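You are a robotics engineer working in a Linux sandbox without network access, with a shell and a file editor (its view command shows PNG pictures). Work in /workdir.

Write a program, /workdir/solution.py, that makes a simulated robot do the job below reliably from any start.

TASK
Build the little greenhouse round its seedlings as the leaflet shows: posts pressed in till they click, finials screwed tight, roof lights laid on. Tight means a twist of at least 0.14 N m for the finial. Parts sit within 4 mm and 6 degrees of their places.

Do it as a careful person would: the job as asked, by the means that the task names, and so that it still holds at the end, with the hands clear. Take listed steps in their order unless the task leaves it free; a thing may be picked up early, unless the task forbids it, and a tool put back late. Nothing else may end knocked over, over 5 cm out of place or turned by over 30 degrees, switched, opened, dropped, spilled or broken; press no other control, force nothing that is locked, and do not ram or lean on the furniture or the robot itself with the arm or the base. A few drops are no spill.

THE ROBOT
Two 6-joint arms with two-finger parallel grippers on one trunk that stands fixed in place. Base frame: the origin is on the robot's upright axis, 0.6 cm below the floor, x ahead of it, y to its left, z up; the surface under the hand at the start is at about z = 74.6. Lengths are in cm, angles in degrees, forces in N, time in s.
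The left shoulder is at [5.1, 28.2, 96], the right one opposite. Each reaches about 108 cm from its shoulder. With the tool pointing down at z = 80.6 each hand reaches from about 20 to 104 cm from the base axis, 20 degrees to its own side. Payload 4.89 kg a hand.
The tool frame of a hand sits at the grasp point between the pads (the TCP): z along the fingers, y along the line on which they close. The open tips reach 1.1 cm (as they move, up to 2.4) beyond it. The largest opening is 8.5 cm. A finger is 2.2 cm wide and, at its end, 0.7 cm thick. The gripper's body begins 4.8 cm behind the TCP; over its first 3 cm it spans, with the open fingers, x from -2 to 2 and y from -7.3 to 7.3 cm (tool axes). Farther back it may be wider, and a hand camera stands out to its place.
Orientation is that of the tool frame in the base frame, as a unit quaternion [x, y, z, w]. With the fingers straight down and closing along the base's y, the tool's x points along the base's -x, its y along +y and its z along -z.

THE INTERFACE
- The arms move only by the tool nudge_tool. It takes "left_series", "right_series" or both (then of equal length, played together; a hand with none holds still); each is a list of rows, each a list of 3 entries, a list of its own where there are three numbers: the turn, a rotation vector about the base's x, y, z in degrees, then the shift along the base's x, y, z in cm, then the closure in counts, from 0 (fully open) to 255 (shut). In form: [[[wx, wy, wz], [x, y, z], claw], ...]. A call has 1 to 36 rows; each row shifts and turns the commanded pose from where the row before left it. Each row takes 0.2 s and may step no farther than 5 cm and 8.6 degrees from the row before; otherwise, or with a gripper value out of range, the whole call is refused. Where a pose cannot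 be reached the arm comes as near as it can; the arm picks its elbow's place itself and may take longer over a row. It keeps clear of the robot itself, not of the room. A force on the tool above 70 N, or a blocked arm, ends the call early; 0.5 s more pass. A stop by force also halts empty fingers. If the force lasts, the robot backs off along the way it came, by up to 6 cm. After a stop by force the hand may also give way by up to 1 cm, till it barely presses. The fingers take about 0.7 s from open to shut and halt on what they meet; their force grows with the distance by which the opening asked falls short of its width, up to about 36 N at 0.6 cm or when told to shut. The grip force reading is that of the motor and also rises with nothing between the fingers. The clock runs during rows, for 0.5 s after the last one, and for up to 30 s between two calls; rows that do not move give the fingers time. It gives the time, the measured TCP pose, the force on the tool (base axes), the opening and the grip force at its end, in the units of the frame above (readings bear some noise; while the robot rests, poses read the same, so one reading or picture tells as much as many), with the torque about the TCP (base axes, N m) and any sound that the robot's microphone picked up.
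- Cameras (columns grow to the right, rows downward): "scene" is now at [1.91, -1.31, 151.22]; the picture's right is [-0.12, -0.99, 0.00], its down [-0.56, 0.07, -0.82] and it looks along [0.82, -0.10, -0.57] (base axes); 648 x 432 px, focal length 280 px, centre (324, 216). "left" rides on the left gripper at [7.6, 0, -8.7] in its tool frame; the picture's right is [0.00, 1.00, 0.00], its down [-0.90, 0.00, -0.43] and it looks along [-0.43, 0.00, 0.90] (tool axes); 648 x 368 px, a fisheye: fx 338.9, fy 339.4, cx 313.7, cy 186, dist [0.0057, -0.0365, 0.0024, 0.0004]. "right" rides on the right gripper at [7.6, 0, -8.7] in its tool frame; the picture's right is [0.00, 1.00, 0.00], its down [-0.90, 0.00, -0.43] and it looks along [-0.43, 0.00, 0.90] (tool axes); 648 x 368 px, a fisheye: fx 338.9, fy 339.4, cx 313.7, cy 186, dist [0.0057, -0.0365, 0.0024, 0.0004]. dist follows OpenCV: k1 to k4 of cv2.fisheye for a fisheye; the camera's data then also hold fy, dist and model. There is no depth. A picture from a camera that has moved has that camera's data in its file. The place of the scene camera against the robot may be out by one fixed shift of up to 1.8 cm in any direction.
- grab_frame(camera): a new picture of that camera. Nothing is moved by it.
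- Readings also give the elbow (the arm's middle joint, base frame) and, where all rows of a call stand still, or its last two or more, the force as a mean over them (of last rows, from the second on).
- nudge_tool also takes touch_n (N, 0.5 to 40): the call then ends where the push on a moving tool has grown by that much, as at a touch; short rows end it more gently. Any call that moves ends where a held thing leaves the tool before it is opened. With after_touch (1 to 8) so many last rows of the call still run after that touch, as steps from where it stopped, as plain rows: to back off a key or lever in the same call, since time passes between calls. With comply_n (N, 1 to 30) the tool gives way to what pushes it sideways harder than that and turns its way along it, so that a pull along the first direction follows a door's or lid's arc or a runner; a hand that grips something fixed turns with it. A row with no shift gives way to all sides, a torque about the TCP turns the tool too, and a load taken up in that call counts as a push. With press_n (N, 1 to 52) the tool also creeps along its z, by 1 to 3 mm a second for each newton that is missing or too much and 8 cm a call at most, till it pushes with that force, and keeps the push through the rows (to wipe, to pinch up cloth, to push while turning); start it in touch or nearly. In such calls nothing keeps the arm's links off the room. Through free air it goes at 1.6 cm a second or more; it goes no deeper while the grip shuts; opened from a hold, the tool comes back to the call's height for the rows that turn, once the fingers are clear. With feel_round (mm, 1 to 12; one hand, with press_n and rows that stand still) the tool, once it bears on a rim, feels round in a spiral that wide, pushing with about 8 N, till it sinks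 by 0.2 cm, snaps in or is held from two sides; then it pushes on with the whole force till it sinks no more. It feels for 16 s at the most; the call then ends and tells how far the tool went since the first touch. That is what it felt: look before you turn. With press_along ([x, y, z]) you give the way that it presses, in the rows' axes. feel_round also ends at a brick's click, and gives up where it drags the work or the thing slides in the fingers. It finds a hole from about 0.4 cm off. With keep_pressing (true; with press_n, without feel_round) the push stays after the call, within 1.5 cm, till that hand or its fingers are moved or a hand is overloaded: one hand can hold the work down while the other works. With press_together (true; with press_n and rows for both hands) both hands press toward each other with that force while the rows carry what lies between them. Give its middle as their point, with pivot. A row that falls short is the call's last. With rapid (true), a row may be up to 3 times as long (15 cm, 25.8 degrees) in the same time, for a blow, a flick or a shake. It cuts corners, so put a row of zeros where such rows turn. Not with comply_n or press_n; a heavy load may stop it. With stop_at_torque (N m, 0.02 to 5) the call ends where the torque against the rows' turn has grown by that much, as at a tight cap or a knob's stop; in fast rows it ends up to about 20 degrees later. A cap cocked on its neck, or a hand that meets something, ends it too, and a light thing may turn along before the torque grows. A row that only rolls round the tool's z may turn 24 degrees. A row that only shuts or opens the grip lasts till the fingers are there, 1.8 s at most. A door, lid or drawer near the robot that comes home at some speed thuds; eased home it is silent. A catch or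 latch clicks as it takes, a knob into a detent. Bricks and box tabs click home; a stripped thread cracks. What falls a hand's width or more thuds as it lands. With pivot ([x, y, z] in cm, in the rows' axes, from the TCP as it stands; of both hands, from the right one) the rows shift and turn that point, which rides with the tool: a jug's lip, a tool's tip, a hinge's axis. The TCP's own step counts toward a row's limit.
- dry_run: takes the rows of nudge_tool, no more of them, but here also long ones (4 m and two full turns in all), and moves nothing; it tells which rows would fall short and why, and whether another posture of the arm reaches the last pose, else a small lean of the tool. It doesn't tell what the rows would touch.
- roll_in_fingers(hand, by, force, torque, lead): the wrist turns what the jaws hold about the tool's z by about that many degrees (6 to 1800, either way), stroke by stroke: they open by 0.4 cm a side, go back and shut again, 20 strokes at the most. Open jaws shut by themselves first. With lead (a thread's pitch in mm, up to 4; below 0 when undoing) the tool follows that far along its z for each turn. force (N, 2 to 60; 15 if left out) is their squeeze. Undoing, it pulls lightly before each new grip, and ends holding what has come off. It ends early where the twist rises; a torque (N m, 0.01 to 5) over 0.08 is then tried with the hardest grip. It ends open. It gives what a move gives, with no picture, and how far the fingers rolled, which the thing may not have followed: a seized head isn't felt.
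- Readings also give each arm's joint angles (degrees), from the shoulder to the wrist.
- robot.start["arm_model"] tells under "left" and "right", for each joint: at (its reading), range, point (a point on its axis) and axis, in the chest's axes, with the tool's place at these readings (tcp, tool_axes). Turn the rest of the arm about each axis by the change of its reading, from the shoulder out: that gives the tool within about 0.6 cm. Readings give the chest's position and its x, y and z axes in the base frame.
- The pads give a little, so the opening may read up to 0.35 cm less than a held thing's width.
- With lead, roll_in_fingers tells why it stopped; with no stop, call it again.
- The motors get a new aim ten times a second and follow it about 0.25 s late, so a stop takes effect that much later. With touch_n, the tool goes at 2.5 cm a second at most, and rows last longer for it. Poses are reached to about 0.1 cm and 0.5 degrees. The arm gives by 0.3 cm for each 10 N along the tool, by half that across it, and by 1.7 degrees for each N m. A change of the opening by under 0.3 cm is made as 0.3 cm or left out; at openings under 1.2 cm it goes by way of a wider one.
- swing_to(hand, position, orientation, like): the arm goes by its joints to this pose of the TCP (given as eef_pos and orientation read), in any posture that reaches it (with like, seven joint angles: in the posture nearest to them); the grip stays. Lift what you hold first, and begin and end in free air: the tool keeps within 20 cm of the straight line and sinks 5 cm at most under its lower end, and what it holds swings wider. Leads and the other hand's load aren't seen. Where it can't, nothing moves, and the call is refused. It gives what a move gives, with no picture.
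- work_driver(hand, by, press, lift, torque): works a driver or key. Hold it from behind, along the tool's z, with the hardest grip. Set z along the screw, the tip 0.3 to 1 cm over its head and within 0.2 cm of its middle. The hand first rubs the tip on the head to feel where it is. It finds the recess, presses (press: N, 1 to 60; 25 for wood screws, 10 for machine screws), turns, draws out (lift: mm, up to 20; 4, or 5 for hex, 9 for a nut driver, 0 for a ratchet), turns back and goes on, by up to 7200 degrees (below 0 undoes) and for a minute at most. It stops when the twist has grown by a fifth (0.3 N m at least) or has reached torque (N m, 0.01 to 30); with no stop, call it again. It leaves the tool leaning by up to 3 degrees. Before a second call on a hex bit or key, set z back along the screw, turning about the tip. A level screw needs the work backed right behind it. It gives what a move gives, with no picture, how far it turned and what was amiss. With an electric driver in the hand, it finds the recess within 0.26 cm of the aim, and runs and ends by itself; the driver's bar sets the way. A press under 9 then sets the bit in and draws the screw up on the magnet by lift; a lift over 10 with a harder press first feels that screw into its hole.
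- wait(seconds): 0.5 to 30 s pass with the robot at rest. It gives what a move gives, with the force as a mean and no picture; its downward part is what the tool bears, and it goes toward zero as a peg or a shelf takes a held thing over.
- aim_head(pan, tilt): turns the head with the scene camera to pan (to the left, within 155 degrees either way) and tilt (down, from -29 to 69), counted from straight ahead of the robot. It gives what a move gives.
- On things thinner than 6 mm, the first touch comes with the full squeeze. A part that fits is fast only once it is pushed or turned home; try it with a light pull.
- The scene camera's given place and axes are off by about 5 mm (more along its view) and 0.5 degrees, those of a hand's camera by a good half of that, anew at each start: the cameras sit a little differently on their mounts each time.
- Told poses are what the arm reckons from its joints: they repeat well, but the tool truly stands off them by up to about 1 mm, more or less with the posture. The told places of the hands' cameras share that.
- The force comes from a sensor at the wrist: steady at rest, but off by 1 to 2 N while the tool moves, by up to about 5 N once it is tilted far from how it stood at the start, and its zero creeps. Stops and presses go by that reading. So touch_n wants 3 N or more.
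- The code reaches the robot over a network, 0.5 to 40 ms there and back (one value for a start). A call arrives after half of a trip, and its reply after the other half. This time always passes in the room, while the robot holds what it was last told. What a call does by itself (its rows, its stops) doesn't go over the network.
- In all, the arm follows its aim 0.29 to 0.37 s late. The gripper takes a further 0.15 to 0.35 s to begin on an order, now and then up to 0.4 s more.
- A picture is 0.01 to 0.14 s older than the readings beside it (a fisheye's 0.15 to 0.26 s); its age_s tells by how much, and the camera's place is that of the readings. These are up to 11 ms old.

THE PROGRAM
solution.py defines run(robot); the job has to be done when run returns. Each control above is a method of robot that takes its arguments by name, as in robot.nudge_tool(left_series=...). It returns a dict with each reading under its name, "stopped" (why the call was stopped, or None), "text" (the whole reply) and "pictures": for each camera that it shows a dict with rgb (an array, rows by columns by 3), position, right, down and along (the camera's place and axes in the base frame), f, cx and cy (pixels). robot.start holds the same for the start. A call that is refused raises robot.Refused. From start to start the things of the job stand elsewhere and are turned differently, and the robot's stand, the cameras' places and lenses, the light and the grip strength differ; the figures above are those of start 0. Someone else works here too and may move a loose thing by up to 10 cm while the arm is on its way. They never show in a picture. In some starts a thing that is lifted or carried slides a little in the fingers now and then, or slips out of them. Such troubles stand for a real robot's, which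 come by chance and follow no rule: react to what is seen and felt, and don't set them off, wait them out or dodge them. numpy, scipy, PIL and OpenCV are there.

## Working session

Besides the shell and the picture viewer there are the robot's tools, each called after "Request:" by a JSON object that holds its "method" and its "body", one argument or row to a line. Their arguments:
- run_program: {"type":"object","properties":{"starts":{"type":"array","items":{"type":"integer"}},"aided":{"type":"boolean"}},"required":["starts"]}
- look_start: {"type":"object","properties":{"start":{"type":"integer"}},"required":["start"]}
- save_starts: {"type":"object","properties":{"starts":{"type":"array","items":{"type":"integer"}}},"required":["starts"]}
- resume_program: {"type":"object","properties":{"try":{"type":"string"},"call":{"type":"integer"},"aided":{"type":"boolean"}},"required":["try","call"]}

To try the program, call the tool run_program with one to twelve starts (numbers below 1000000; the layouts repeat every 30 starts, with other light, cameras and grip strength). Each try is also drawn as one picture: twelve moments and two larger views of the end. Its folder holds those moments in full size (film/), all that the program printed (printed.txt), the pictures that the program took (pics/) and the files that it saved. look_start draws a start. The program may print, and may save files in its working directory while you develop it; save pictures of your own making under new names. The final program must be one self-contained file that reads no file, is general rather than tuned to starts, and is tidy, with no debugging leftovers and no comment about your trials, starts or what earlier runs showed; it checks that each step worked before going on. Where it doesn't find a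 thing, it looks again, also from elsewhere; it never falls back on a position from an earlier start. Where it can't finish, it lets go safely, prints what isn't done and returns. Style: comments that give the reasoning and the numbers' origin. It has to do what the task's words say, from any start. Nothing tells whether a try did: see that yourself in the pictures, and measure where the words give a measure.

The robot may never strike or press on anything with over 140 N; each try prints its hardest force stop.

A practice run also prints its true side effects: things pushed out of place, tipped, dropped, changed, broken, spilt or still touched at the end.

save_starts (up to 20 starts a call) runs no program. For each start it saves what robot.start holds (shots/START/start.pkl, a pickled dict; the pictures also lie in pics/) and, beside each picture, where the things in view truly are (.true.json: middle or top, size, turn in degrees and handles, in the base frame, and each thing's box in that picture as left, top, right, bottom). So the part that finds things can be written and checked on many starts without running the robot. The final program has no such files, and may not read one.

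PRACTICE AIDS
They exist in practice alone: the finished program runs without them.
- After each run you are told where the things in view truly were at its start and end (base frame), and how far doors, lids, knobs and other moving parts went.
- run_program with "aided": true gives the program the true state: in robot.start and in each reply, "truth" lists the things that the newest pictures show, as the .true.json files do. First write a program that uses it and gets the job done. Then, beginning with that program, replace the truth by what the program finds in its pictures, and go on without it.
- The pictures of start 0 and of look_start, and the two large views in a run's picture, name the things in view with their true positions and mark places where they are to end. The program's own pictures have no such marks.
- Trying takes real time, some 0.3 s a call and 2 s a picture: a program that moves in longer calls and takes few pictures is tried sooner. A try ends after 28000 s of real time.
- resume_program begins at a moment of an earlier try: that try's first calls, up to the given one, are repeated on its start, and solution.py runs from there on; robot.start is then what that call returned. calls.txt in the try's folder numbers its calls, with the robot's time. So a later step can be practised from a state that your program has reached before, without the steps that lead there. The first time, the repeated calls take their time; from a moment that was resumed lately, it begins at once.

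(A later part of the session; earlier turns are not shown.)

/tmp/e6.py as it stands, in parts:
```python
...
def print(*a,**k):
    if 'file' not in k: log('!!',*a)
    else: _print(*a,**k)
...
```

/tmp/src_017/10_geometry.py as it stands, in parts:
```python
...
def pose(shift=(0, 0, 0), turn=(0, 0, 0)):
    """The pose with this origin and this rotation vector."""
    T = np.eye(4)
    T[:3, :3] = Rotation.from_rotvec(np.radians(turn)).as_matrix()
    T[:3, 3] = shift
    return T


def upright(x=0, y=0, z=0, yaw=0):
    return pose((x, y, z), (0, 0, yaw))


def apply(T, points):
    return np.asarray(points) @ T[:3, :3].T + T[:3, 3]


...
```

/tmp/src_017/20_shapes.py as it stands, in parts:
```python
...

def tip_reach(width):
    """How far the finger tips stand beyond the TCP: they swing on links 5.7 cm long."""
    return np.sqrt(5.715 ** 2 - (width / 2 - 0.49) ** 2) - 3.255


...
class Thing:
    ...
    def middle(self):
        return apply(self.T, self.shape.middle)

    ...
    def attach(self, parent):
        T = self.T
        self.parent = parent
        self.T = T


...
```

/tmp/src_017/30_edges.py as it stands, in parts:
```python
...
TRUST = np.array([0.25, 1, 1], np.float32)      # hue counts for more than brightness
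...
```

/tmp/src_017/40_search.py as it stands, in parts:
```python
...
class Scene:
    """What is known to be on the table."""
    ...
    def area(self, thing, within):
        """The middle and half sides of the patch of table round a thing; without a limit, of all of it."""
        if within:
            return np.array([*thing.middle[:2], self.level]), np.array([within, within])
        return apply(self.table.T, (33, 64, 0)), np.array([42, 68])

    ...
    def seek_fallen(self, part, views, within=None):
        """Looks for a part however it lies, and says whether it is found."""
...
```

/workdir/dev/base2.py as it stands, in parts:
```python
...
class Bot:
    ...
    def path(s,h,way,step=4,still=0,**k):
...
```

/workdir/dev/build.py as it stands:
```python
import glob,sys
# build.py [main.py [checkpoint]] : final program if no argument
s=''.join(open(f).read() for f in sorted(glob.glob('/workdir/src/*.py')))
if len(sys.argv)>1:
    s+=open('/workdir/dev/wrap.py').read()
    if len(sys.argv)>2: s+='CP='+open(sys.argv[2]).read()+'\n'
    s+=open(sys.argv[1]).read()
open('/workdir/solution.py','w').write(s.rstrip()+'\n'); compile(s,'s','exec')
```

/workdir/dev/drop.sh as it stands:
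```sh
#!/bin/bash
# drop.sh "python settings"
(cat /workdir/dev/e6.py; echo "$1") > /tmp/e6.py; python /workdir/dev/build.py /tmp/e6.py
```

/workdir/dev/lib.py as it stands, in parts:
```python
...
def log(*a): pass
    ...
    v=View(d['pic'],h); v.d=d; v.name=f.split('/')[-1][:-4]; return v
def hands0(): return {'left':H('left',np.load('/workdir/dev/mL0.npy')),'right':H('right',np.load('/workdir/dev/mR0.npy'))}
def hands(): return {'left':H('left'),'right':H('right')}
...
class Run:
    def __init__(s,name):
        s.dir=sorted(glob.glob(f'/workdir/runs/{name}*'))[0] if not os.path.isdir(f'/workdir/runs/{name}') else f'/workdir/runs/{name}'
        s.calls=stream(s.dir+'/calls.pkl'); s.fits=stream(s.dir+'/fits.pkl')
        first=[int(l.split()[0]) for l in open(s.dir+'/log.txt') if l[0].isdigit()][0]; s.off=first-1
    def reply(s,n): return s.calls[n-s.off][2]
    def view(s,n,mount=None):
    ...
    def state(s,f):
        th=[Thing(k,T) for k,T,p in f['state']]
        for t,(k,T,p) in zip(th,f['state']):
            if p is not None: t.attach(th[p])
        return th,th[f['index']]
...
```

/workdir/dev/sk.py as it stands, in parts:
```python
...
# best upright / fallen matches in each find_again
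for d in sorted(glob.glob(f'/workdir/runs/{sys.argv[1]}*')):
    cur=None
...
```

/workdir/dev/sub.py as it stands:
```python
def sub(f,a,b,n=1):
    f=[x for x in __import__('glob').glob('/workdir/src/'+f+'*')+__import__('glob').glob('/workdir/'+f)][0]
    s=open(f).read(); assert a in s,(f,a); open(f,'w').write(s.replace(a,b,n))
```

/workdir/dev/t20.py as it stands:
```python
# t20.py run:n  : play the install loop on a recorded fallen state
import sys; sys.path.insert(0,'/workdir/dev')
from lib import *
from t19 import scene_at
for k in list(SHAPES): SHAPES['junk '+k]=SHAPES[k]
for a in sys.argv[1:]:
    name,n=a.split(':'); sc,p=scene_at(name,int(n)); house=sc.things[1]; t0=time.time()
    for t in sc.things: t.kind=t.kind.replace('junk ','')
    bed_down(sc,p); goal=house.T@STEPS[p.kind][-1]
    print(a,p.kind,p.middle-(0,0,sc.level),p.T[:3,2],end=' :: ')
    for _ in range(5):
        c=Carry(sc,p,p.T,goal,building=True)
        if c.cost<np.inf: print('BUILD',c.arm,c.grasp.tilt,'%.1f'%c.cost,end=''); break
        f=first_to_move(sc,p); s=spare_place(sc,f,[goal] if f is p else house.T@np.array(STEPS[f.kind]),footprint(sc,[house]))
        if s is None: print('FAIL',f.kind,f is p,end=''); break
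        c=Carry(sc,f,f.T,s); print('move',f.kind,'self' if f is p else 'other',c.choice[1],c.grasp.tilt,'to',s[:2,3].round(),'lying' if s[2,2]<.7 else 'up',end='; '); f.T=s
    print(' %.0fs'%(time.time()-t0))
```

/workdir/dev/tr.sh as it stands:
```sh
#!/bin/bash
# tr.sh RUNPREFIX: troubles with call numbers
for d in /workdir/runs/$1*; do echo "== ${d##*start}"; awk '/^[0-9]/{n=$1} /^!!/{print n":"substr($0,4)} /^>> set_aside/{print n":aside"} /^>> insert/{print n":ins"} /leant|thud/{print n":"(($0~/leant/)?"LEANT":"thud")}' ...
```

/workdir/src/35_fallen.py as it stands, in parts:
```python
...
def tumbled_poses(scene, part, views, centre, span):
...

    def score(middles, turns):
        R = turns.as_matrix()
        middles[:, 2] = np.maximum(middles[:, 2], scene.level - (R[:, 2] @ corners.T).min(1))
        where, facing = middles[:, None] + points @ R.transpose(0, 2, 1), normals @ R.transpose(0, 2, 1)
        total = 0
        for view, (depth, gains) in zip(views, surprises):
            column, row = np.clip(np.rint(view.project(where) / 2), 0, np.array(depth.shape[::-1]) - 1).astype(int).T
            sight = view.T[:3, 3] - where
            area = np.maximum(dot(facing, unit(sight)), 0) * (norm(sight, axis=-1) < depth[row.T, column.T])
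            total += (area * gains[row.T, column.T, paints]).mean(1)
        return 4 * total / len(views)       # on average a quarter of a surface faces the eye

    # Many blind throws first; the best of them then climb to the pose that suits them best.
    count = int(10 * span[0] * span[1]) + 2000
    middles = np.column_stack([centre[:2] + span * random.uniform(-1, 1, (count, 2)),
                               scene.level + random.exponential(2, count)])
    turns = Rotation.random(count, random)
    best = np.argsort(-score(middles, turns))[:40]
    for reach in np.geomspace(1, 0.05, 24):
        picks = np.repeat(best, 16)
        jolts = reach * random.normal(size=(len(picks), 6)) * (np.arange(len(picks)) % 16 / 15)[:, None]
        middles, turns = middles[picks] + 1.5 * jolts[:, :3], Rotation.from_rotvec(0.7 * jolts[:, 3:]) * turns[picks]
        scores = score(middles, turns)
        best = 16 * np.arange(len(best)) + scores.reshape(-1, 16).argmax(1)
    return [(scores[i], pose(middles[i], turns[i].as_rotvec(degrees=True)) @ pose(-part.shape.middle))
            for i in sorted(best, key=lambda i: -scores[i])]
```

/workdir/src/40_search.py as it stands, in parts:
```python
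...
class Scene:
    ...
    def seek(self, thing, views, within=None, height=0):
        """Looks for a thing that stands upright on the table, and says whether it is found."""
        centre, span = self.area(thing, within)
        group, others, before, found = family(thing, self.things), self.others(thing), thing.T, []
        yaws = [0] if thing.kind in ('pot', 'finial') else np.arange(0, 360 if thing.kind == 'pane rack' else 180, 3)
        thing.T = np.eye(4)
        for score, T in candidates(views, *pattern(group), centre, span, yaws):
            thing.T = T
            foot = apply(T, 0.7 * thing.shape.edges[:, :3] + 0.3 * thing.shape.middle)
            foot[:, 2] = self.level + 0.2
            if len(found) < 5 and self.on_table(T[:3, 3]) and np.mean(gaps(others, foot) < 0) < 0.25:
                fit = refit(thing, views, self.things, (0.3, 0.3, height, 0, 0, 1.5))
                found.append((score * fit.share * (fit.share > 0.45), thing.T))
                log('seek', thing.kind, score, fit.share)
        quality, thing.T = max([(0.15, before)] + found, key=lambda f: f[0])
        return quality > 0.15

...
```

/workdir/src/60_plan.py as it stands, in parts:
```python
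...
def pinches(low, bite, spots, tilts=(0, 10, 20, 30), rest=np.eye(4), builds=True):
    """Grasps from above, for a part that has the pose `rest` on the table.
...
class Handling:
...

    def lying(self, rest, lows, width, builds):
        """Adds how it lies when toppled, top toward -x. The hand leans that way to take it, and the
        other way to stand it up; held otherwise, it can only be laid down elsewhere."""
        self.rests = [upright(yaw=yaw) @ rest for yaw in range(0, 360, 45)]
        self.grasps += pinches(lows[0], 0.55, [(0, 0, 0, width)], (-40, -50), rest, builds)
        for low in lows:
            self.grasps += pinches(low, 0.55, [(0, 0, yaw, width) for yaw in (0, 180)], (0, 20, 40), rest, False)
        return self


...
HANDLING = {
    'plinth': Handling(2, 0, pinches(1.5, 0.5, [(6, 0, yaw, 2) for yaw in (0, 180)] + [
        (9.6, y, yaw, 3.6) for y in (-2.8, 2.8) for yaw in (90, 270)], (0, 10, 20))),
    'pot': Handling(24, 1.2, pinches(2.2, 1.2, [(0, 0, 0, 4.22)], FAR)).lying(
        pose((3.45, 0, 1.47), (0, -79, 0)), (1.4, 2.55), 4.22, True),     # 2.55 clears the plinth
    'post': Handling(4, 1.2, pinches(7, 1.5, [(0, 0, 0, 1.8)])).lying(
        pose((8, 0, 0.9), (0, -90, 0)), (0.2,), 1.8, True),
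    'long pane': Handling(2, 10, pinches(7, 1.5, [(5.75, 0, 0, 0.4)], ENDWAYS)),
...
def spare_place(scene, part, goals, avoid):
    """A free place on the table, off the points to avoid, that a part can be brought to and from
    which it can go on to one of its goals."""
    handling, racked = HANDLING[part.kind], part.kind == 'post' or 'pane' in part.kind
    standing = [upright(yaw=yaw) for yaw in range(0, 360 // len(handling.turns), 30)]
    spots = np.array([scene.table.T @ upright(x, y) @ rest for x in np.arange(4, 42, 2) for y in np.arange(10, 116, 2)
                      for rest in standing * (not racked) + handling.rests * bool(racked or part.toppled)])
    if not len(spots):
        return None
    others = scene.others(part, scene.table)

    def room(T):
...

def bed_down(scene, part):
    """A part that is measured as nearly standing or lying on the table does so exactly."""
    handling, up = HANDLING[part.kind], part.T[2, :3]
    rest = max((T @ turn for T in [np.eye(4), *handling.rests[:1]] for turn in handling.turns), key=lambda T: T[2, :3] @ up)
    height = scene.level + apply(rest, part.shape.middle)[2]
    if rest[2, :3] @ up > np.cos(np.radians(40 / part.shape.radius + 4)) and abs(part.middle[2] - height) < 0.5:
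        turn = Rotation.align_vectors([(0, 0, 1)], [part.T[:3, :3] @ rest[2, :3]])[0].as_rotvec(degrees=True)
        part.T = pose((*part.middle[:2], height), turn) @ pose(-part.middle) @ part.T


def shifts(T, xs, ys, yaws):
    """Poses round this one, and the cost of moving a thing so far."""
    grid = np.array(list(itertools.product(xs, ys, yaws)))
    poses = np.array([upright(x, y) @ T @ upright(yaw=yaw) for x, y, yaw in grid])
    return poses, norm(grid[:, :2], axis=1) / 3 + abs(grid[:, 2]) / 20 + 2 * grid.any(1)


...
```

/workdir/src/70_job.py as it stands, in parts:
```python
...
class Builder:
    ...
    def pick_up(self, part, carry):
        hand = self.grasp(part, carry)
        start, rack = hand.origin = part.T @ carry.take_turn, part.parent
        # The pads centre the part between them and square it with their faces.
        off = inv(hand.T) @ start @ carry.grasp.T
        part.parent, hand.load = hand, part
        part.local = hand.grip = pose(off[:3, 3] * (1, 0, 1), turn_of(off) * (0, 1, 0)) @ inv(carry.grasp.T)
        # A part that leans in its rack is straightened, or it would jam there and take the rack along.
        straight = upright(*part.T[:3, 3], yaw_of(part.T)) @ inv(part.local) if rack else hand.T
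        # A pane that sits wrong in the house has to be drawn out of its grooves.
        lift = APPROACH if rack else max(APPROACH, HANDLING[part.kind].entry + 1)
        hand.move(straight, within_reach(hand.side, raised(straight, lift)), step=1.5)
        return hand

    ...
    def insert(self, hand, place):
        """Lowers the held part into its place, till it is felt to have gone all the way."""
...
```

View /workdir/view/m.png

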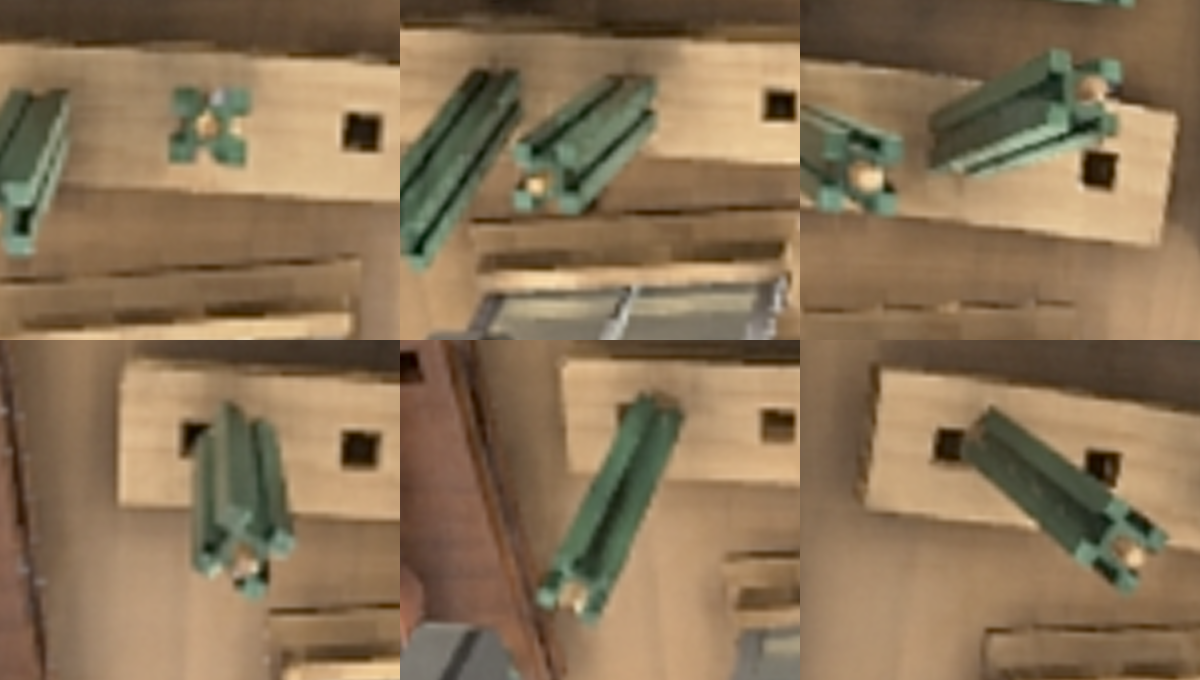

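```bash
cd /workdir && cat > /tmp/p.py <<'EOF'
import sys; sys.path.insert(0,'/workdir/dev')
from sub import sub
sub('30','''SHADES = np''','''MIX = np.array([[1 / 3, 1, 0], [1 / 3, -1, 1], [1 / 3, 0, -1]], np.float32) * TRUST
BLACK = 12      # added to each channel, so that the grain of dark pixels has no hue
SHADES = np''')
sub('30','''        logs = np.log(cv2.GaussianBlur(self.rgb.astype(np.float32), (0, 0), 0.7) + 12)
        self.image = logs @ np.array([[1 / 3, 1, 0], [1 / 3, -1, 1], [1 / 3, 0, -1]], np.float32) * TRUST
''','''        self.image = np.log(cv2.GaussianBlur(self.rgb.astype(np.float32), (0, 0), 0.7) + BLACK) @ MIX
''')
sub('35','''    misfits = np.minimum(norm(view.image[::2, ::2, None] - SHADES, axis=-1), 0.4)
''','''    misfits = 0.4
    for light in (1, 0.6, 0.35, 0.2):   # side faces are darker than tops
        shades = np.log(light * (np.exp(SHADES @ inv(MIX)) - BLACK) + BLACK) @ MIX
        misfits = np.minimum(misfits, norm(view.image[::2, ::2, None] - shades.astype(np.float32), axis=-1) + 0.04 * (1 - light))
''')
sub('35','''    turns = Rotation.random(count, random)
''','''    quaternions = random.normal(size=(count, 4))
    quaternions[::3, :2] = 0        # it may well have landed upright
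    turns = Rotation.from_quat(quaternions)
''')
EOF
python /tmp/p.py; cat > dev/t22.py <<'EOF'
# t22.py RUNPREFIX [kind]: replay seek_fallen after each drop
import sys; sys.path.insert(0,'/workdir/dev')
import lib,re
from lib import *
for d in sorted(glob.glob(f'/workdir/runs/{sys.argv[1]}*')):
    r=Run(d.split('/')[-1]); n=0; cases=[]
    for l in open(d+'/log.txt'):
        if l[0].isdigit(): n=int(l.split()[0])
        if 'DROPPED '+(sys.argv[2] if len(sys.argv)>2 else '') in l: cases.append([n])
        if 'FOUND' in l and cases and len(cases[-1])==1: cases[-1].append(re.sub(' +',' ',l[9:].split('err')[0].strip()))
    for n,found in cases:
        fs=[f for f in r.fits if f['n']>n]; fs=[f for f in fs if f['ns']==fs[0]['ns']]; f=fs[-1]
        th,p=r.state(f); p.attach(None); sc=Scene(); sc.things=th; sc.table=th[0]
        p.T=[g for g in fs if g['index']==f['index']][0]['state'][f['index']][1]
        L=[]; lib.log=lambda *a: L.append(a); t0=time.time()
        ok=sc.seek_fallen(p,[r.view(k) for k in f['ns']],18); b=max(L,key=lambda a:a[2]*a[3])
        o=max([a for a in L if norm(a[4]-b[4])>3],key=lambda a:a[2]*a[3],default=[0]*4)
        print(d.split('start')[-1],n,found,'->',ok,(b[4]-(0,0,sc.level)).round(1),'tilt %.0f score %.2f share %.2f other %.2f/%.2f %.0fs'%(np.degrees(np.arccos(b[5][2]*.99999)),b[2],b[3],o[2],o[3],time.time()-t0),flush=True)
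EOF
python dev/t22.py 018 post > /tmp/a & python dev/t22.py 018 pot > /tmp/b; wait; cat /tmp/a /tmp/b
```

```text
1 238 post [82.04 20.66 2.25] tilt 105 -> True [82.  20.7  2.3] tilt 106 score 1.12 share 0.83 other 0.00/0.00 3s
1 287 post [84.09 22.35 0.9 ] tilt 90 -> True [84.  22.3  1. ] tilt 85 score 1.00 share 0.86 other 0.82/0.25 2s
1 338 post [69.13 4.06 1.51] tilt 84 -> True [69.2  4.   1.5] tilt 83 score 1.17 share 0.87 other 0.00/0.00 3s
1 418 post [74.01 26.82 6.5 ] tilt 1 -> True [77.6 24.8  1.5] tilt 92 score 0.82 share 0.82 other 0.00/0.00 2s
12 354 post [80.11 26.69 1.25] tilt 88 -> True [80.  26.2  1.3] tilt 93 score 0.86 share 0.84 other 0.00/0.00 2s
12 403 post [75.89 24.75 6.5 ] tilt 1 -> True [76.1 24.7  6.4] tilt 3 score 0.27 share 0.51 other 0.02/0.25 2s
12 423 post [66.54 26.9 4.8 ] tilt 0 -> False [50.8 30.4  4. ] tilt 104 score 0.01 share 0.18 other 0.01/0.10 2s
14 146 post [84.68 21.95 0.9 ] tilt 90 -> True [85.  21.5  1.4] tilt 81 score 0.94 share 0.71 other 0.53/0.35 2s
14 219 post [72.02 29.52 2.32] tilt 100 -> True [71.9 29.5  2.1] tilt 101 score 1.03 share 0.82 other 0.00/0.00 2s
14 283 post [66.22 26.16 0.9 ] tilt 90 -> True [66.2 26.2  0.7] tilt 87 score 0.96 share 0.87 other 0.54/0.44 2s
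3 212 post [73.25 9.9 6.5 ] tilt 1 -> True [73.2  9.9  6.5] tilt 1 score 0.43 share 0.81 other 0.02/0.44 2s
3 231 post [73.21 4.9 6.5 ] tilt 0 -> True [73.2  4.9  6.6] tilt 0 score 0.36 share 0.78 other 0.02/0.23 2s
3 251 post [ 80.18 -13.84 0.77] tilt 91 -> True [ 80.2 -14.3   1. ] tilt 91 score 0.98 share 0.87 other 0.34/0.39 2s
3 289 post [80.81 -0.06 0.9 ] tilt 90 -> True [80.8 -0.1  1. ] tilt 86 score 0.76 share 0.92 other 0.47/0.49 2s
5 219 post [76.18 9.79 4.8 ] tilt 0 -> True [74.7 13.8  6.1] tilt 1 score 0.30 share 0.83 other 0.00/0.63 2s
5 329 post [73.17 23.76 6.48] tilt 5 -> True [73.2 23.8  6.7] tilt 5 score 0.48 share 0.83 other 0.01/0.71 2s
5 348 post [72.11 28.68 6.5 ] tilt 1 -> True [72.  28.7  6.6] tilt 1 score 0.31 share 0.69 other 0.02/0.28 2s
5 367 post [68.23 -8.02 0.9 ] tilt 90 -> True [68.1 -8.3  0.9] tilt 84 score 1.20 share 0.82 other 0.00/0.00 2s
9 176 post [85.46 0.93 3.28] tilt 88 -> True [85.4  0.9  3.2] tilt 87 score 1.00 share 0.80 other 0.00/0.00 2s
9 249 post [77.38 29.11 6.5 ] tilt 0 -> False [86.9 11.8  6.5] tilt 1 score 0.02 share 0.53 other 0.01/0.29 2s
9 383 post [76.05 18.95 4.8 ] tilt 0 -> True [76.4 19.9  6.9] tilt 0 score 0.32 share 0.56 other 0.09/0.30 2s
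1 48 pot [ 72.58 -12.87 3.05] tilt 0 -> True [ 72.5 -12.9   3.1] tilt 2 score 0.46 share 0.86 other 0.00/0.04 2s
1 114 pot [ 77.63 -30.68 2.05] tilt 79 -> True [ 77.7 -30.7   2.1] tilt 73 score 0.72 share 0.91 other 0.00/0.00 2s
1 177 pot [ 92.36 -11.04 2.05] tilt 79 -> True [ 92.5 -11.1   1.9] tilt 79 score 0.80 share 0.89 other 0.00/0.00 2s
12 91 pot [ 78.09 -11.78 2.05] tilt 79 -> True [ 78.2 -11.8   1.8] tilt 98 score 0.71 share 0.79 other 0.00/0.00 2s
12 136 pot [ 71.74 -22.33 2.05] tilt 79 -> True [ 71.7 -22.3   1.8] tilt 85 score 0.71 share 0.83 other 0.01/0.00 2s
12 184 pot [ 68.62 -25.07 2.05] tilt 79 -> True [ 68.6 -25.2   1.9] tilt 85 score 0.73 share 0.81 other 0.00/0.00 2s
12 245 pot [ 75.87 -18.17 3.05] tilt 0 -> True [ 75.6 -18.1   3.3] tilt 5 score 0.38 share 0.86 other 0.09/0.97 2s
12 264 pot [ 82.95 -11.23 2.05] tilt 79 -> True [ 83.  -11.2   2. ] tilt 85 score 0.69 share 0.82 other 0.00/0.00 2s
3 100 pot [ 68.48 -27.08 3.05] tilt 0 -> True [ 68.3 -27.    3.1] tilt 3 score 0.40 share 0.79 other 0.00/0.04 2s
3 125 pot [ 72.85 -41.16 2.05] tilt 79 -> True [ 72.8 -41.2   1.8] tilt 81 score 0.69 share 0.91 other 0.00/0.00 2s
5 55 pot [ 79.64 -39.41 2.05] tilt 79 -> True [ 79.5 -39.4   2.6] tilt 88 score 0.68 share 0.79 other 0.00/0.00 2s
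5 104 pot [ 67.2 -29.81 2.05] tilt 79 -> True [ 67.2 -29.9   1.8] tilt 87 score 0.61 share 0.91 other 0.00/0.00 2s
5 173 pot [ 92.98 -17.22 2.05] tilt 79 -> True [ 92.8 -17.2   2.4] tilt 85 score 0.69 share 0.91 other 0.00/0.00 2s
9 32 pot [ 63.49 -12.96 3.05] tilt 0 -> True [ 63.5 -13.    2.8] tilt 2 score 0.42 share 0.90 other 0.00/0.00 2s
9 116 pot [ 82.97 -16.36 3.05] tilt 0 -> True [ 82.9 -16.4   3.2] tilt 2 score 0.43 share 0.77 other 0.08/0.72 2s
```

```bash
cd /workdir && cat > /tmp/p.py <<'EOF'
import sys; sys.path.insert(0,'/workdir/dev')
from sub import sub
sub('35','def score(middles, turns):','def score(middles, turns, lenience):')
sub('35','(area * gains[row.T, column.T, paints]).mean(1)','(area * np.maximum(gains[row.T, column.T, paints], lenience - 1)).mean(1)')
sub('35','np.argsort(-score(middles, turns))','np.argsort(-score(middles, turns, 1))')
sub('35','scores = score(middles, turns)','scores = score(middles, turns, reach ** 2)')
sub('35','np.geomspace(1, 0.05, 24)','np.geomspace(1, 0.04, 40)')
sub('35','0.7 * jolts[:, 3:]','2 / part.shape.radius * jolts[:, 3:]')
EOF
python /tmp/p.py; python dev/t22.py 018 post > /tmp/a & python dev/t22.py 018 pot > /tmp/b; wait; cat /tmp/a /tmp/b | sed -e 's/score //' -e 's/share //' -e 's/tilt //g' -e 's/  */ /g'
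```

```text
1 238 post [82.04 20.66 2.25] 105 -> True [82.1 20.7 2.2] 106 1.19 0.85 other 0.00/0.00 3s
1 287 post [84.09 22.35 0.9 ] 90 -> True [84.2 22.4 0.8] 87 1.01 0.83 other 0.86/0.36 3s
1 338 post [69.13 4.06 1.51] 84 -> True [69.2 4. 1.4] 83 1.22 0.87 other 0.00/0.00 3s
1 418 post [74.01 26.82 6.5 ] 1 -> True [77.7 24.8 1.1] 90 0.84 0.88 other 0.00/0.00 3s
12 354 post [80.11 26.69 1.25] 88 -> True [79.8 26.2 1.5] 90 1.00 0.83 other 0.00/0.00 3s
12 403 post [75.89 24.75 6.5 ] 1 -> True [76.4 24.5 6.5] 6 0.28 0.49 other 0.00/0.00 3s
12 423 post [66.54 26.9 4.8 ] 0 -> False [60.8 23.9 2.5] 92 0.03 0.32 other 0.04/0.19 3s
14 146 post [84.68 21.95 0.9 ] 90 -> True [85.1 21.7 0.9] 84 1.12 0.80 other 0.00/0.00 3s
14 219 post [72.02 29.52 2.32] 100 -> True [71.9 29.5 2.1] 100 1.16 0.86 other 0.00/0.00 3s
14 283 post [66.22 26.16 0.9 ] 90 -> True [66.2 26.2 0.7] 87 0.92 0.95 other 0.00/0.00 3s
3 212 post [73.25 9.9 6.5 ] 1 -> True [73.2 9.9 6.5] 1 0.44 0.81 other 0.00/0.00 3s
3 231 post [73.21 4.9 6.5 ] 0 -> True [73.2 4.9 6.6] 0 0.36 0.77 other 0.00/0.00 3s
3 251 post [ 80.18 -13.84 0.77] 91 -> True [ 80.2 -14.3 0.7] 89 1.05 0.87 other 0.00/0.00 3s
3 289 post [80.81 -0.06 0.9 ] 90 -> True [80.8 -0.1 1. ] 85 0.88 0.94 other 0.00/0.00 3s
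5 219 post [76.18 9.79 4.8 ] 0 -> True [74.7 13.8 6. ] 1 0.40 0.84 other 0.00/0.00 3s
5 329 post [73.17 23.76 6.48] 5 -> True [73.2 23.8 6.7] 5 0.49 0.83 other 0.00/0.00 2s
5 348 post [72.11 28.68 6.5 ] 1 -> True [72.2 28.6 6.7] 1 0.33 0.69 other 0.00/0.00 2s
5 367 post [68.23 -8.02 0.9 ] 90 -> True [68.1 -8.5 1.1] 86 1.19 0.82 other 0.00/0.00 2s
9 176 post [85.46 0.93 3.28] 88 -> True [85.3 0.9 3.4] 87 0.98 0.80 other 0.00/0.00 2s
9 249 post [77.38 29.11 6.5 ] 0 -> True [76.1 29.1 7.1] 15 0.27 0.81 other 0.00/0.00 2s
9 383 post [76.05 18.95 4.8 ] 0 -> True [76.4 20. 7.7] 1 0.38 0.82 other 0.00/0.00 2s
1 48 pot [ 72.58 -12.87 3.05] 0 -> True [ 72.5 -12.9 3. ] 2 0.51 0.87 other 0.00/0.00 3s
1 114 pot [ 77.63 -30.68 2.05] 79 -> True [ 77.7 -30.7 2.1] 73 0.76 0.94 other 0.00/0.00 3s
1 177 pot [ 92.36 -11.04 2.05] 79 -> True [ 92.5 -11.2 1.8] 81 0.82 0.85 other 0.00/0.00 3s
12 91 pot [ 78.09 -11.78 2.05] 79 -> True [ 78. -11.7 2.2] 86 0.76 0.84 other 0.00/0.00 3s
12 136 pot [ 71.74 -22.33 2.05] 79 -> True [ 71.7 -22.3 2. ] 84 0.71 0.87 other 0.00/0.00 3s
12 184 pot [ 68.62 -25.07 2.05] 79 -> True [ 68.6 -25.3 1.8] 86 0.73 0.85 other 0.00/0.00 3s
12 245 pot [ 75.87 -18.17 3.05] 0 -> True [ 75.7 -18.1 3.3] 4 0.41 0.88 other 0.00/0.00 3s
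12 264 pot [ 82.95 -11.23 2.05] 79 -> True [ 83. -11.2 1.9] 86 0.75 0.78 other 0.00/0.00 3s
3 100 pot [ 68.48 -27.08 3.05] 0 -> True [ 68.3 -27. 3.1] 3 0.44 0.81 other 0.00/0.00 3s
3 125 pot [ 72.85 -41.16 2.05] 79 -> True [ 72.8 -41.2 1.8] 81 0.71 0.90 other 0.00/0.00 3s
5 55 pot [ 79.64 -39.41 2.05] 79 -> True [ 79.6 -39.4 2. ] 77 0.74 0.76 other 0.00/0.00 3s
5 104 pot [ 67.2 -29.81 2.05] 79 -> True [ 67.1 -29.9 1.8] 87 0.63 0.92 other 0.00/0.00 3s
5 173 pot [ 92.98 -17.22 2.05] 79 -> True [ 92.8 -17.2 2.3] 85 0.72 0.89 other 0.00/0.00 3s
9 32 pot [ 63.49 -12.96 3.05] 0 -> True [ 63.5 -13. 2.8] 2 0.44 0.92 other 0.00/0.00 3s
9 116 pot [ 82.97 -16.36 3.05] 0 -> True [ 82.9 -16.4 3.2] 3 0.45 0.79 other 0.00/0.00 3s
```

```bash
cd /workdir && cat > /tmp/p.py <<'EOF'
import sys; sys.path.insert(0,'/workdir/dev')
from sub import sub
s=open('/workdir/src/60_plan.py').read()
a=s.index('def bed_down'); b=s.index('def shifts(T')
sub('60',s[a:b],'''def bed_down(scene, part):
    """A part that is measured as nearly standing or lying on the table does so exactly."""
    handling, corners = HANDLING[part.kind], part.shape.corners
    if part.kind == 'post' and part.toppled:    # its outline hardly tells its roll, but it rests on a face
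        part.T = part.T @ upright(yaw=np.degrees(np.arctan2(part.T[2, 1], part.T[2, 0])))
    rests = [upright(z=-corners[:, 2].min()), *handling.rests[:1]]
    rest = max((T @ turn for T in rests for turn in handling.turns), key=lambda T: T[2, :3] @ part.T[2, :3])
    turn = Rotation.align_vectors([(0, 0, 1)], [part.T[:3, :3] @ rest[2, :3]])[0].as_rotvec(degrees=True)
    T = pose((*part.middle[:2], scene.level + apply(rest, part.shape.middle)[2]), turn) @ pose(-part.middle) @ part.T
    if norm(apply(T - part.T, corners), axis=1).mean() < 0.65:
        part.T = T


''')
sub('60','def lying(self, rest, lows, width, builds):','def lying(self, rest, lows, width, builds, along=(0,)):')
sub('60','''        for low in lows:
            self.grasps += pinches(low, 0.55, [(0, 0, yaw, width) for''','''        for low, x in itertools.product(lows, along):
            self.grasps += pinches(low, 0.55, [(x, 0, yaw, width) for''')
sub('60','(0.2,), 1.8, True),','(0.3, 1.15), 1.8, True, (-1.4, 0.8, 3, 5.2, 7.4)),')
sub('40','''        centre, span = self.area(thing, within)
''','''        centre, span = self.area(thing, within)
        centre[2] -= thing.shape.corners[:, 2].min()
''')
sub('70','''@ inv(part.local) if rack else hand.T''','''@ inv(part.local) if part.kind in RACKED and not part.toppled else hand.T''')
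sub('20','''

def tip_reach''','''RACKED = ('post', 'long pane', 'short pane')


def tip_reach''')
sub('60',"part.kind == 'post' or 'pane' in part.kind","part.kind in RACKED")
EOF
python /tmp/p.py; grep -n -B3 -A3 '^RACKED' src/20_shapes.py; python dev/t20.py 018_start1:254 018_start1:303 018_start1:390 018_start12:370 018_start14:162 > /tmp/a & python dev/t20.py 018_start14:256 018_start3:267 018_start3:305 018_start9:192; wait; cat /tmp/a
```

```text
62-}
63-RACKS = {'post rack': [('post', upright(x, 0, 1.7)) for x in (-7.5, -2.5, 2.5, 7.5)],
64-         'pane rack': [('short pane' if y < 0 else 'long pane', upright(0, y, 0.6)) for y in (-6.75, -2.25, 2.25, 6.75)]}
65:RACKED = ('post', 'long pane', 'short pane')
66-
67-
68-def tip_reach(width):
018_start14:256 post [71.945 29.501  2.225] [-0.29  -0.939 -0.185] :: move post self 42 0 to [ 63. -15.] lying; BUILD right -40 9.5 17s
018_start3:267 post [ 79.829 -13.883   1.63 ] [ 0.102 -0.995  0.003] :: BUILD right -40 11.7 0s
018_start3:305 post [80.336 -0.031  0.9  ] [ 0.772 -0.636  0.   ] :: move post self 6 0 to [87. -4.] lying; BUILD right -40 9.7 9s
018_start9:192 post [85.33   1.019  3.534] [-0.752 -0.659  0.025] :: move post self 54 0 to [ 65. -15.] lying; BUILD right -40 9.5 28s
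018_start1:254 post [81.715 20.924  2.134] [ 0.755 -0.602  0.259] :: move post self 39 0 to [66. 31.] lying; BUILD left -40 9.5 8s
018_start1:303 post [83.049 23.023  1.964] [-0.822  0.569  0.018] :: move post self 40 20 to [66. 31.] lying; BUILD left -40 9.5 14s
018_start1:390 post [69.18   4.127  0.9  ] [ 0.076 -0.997  0.   ] :: FAIL post True 2s
018_start12:370 post [79.695 26.748  1.722] [ 0.051 -0.995 -0.083] :: FAIL post True 2s
018_start14:162 post [85.17  21.744  0.9  ] [-0.904  0.428  0.   ] :: FAIL post True 1s
```

```bash
cd /workdir
dev/drop.sh "SEED=2; LOW=.25; DROPS={'post':.15,'gable':.6,'beam':.7,'finial':.7,'roof light':.8}; SKIP=('post','gable','beam','finial','roof light'); ONLY=True"; cat > dev/tq.sh <<'EOF'
#!/bin/bash
/workdir/dev/tr.sh $1 | sed -e 's/[0-9]*:FOUND plinth[^|]*|//g' -e 's/[0-9]*:thud|//g' -e 's/cannot be brought within reach/NOREACH/g' -e 's/ err[^|]* true / true /g' -e 's/is not where it was/gone/g' -e 's/roof light/light/g' -e 's/The greenhouse is built./END/' | python -c "
import sys,re
for l in sys.stdin:
    out=[];seen=[]
    for e in l.strip().split('|'):
        k=re.sub(r'[-\d. ]+','',e)
        if 'DROP' in k or k==':ins': seen=[]
        if seen.count(k)<1+3*(k==':aside' and not any('NOREACH' in s for s in seen)): out.append(e)
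        seen.append(k)
    print('|'.join(out))"
EOF
chmod +x dev/tq.sh
```

```text
(no output)
```

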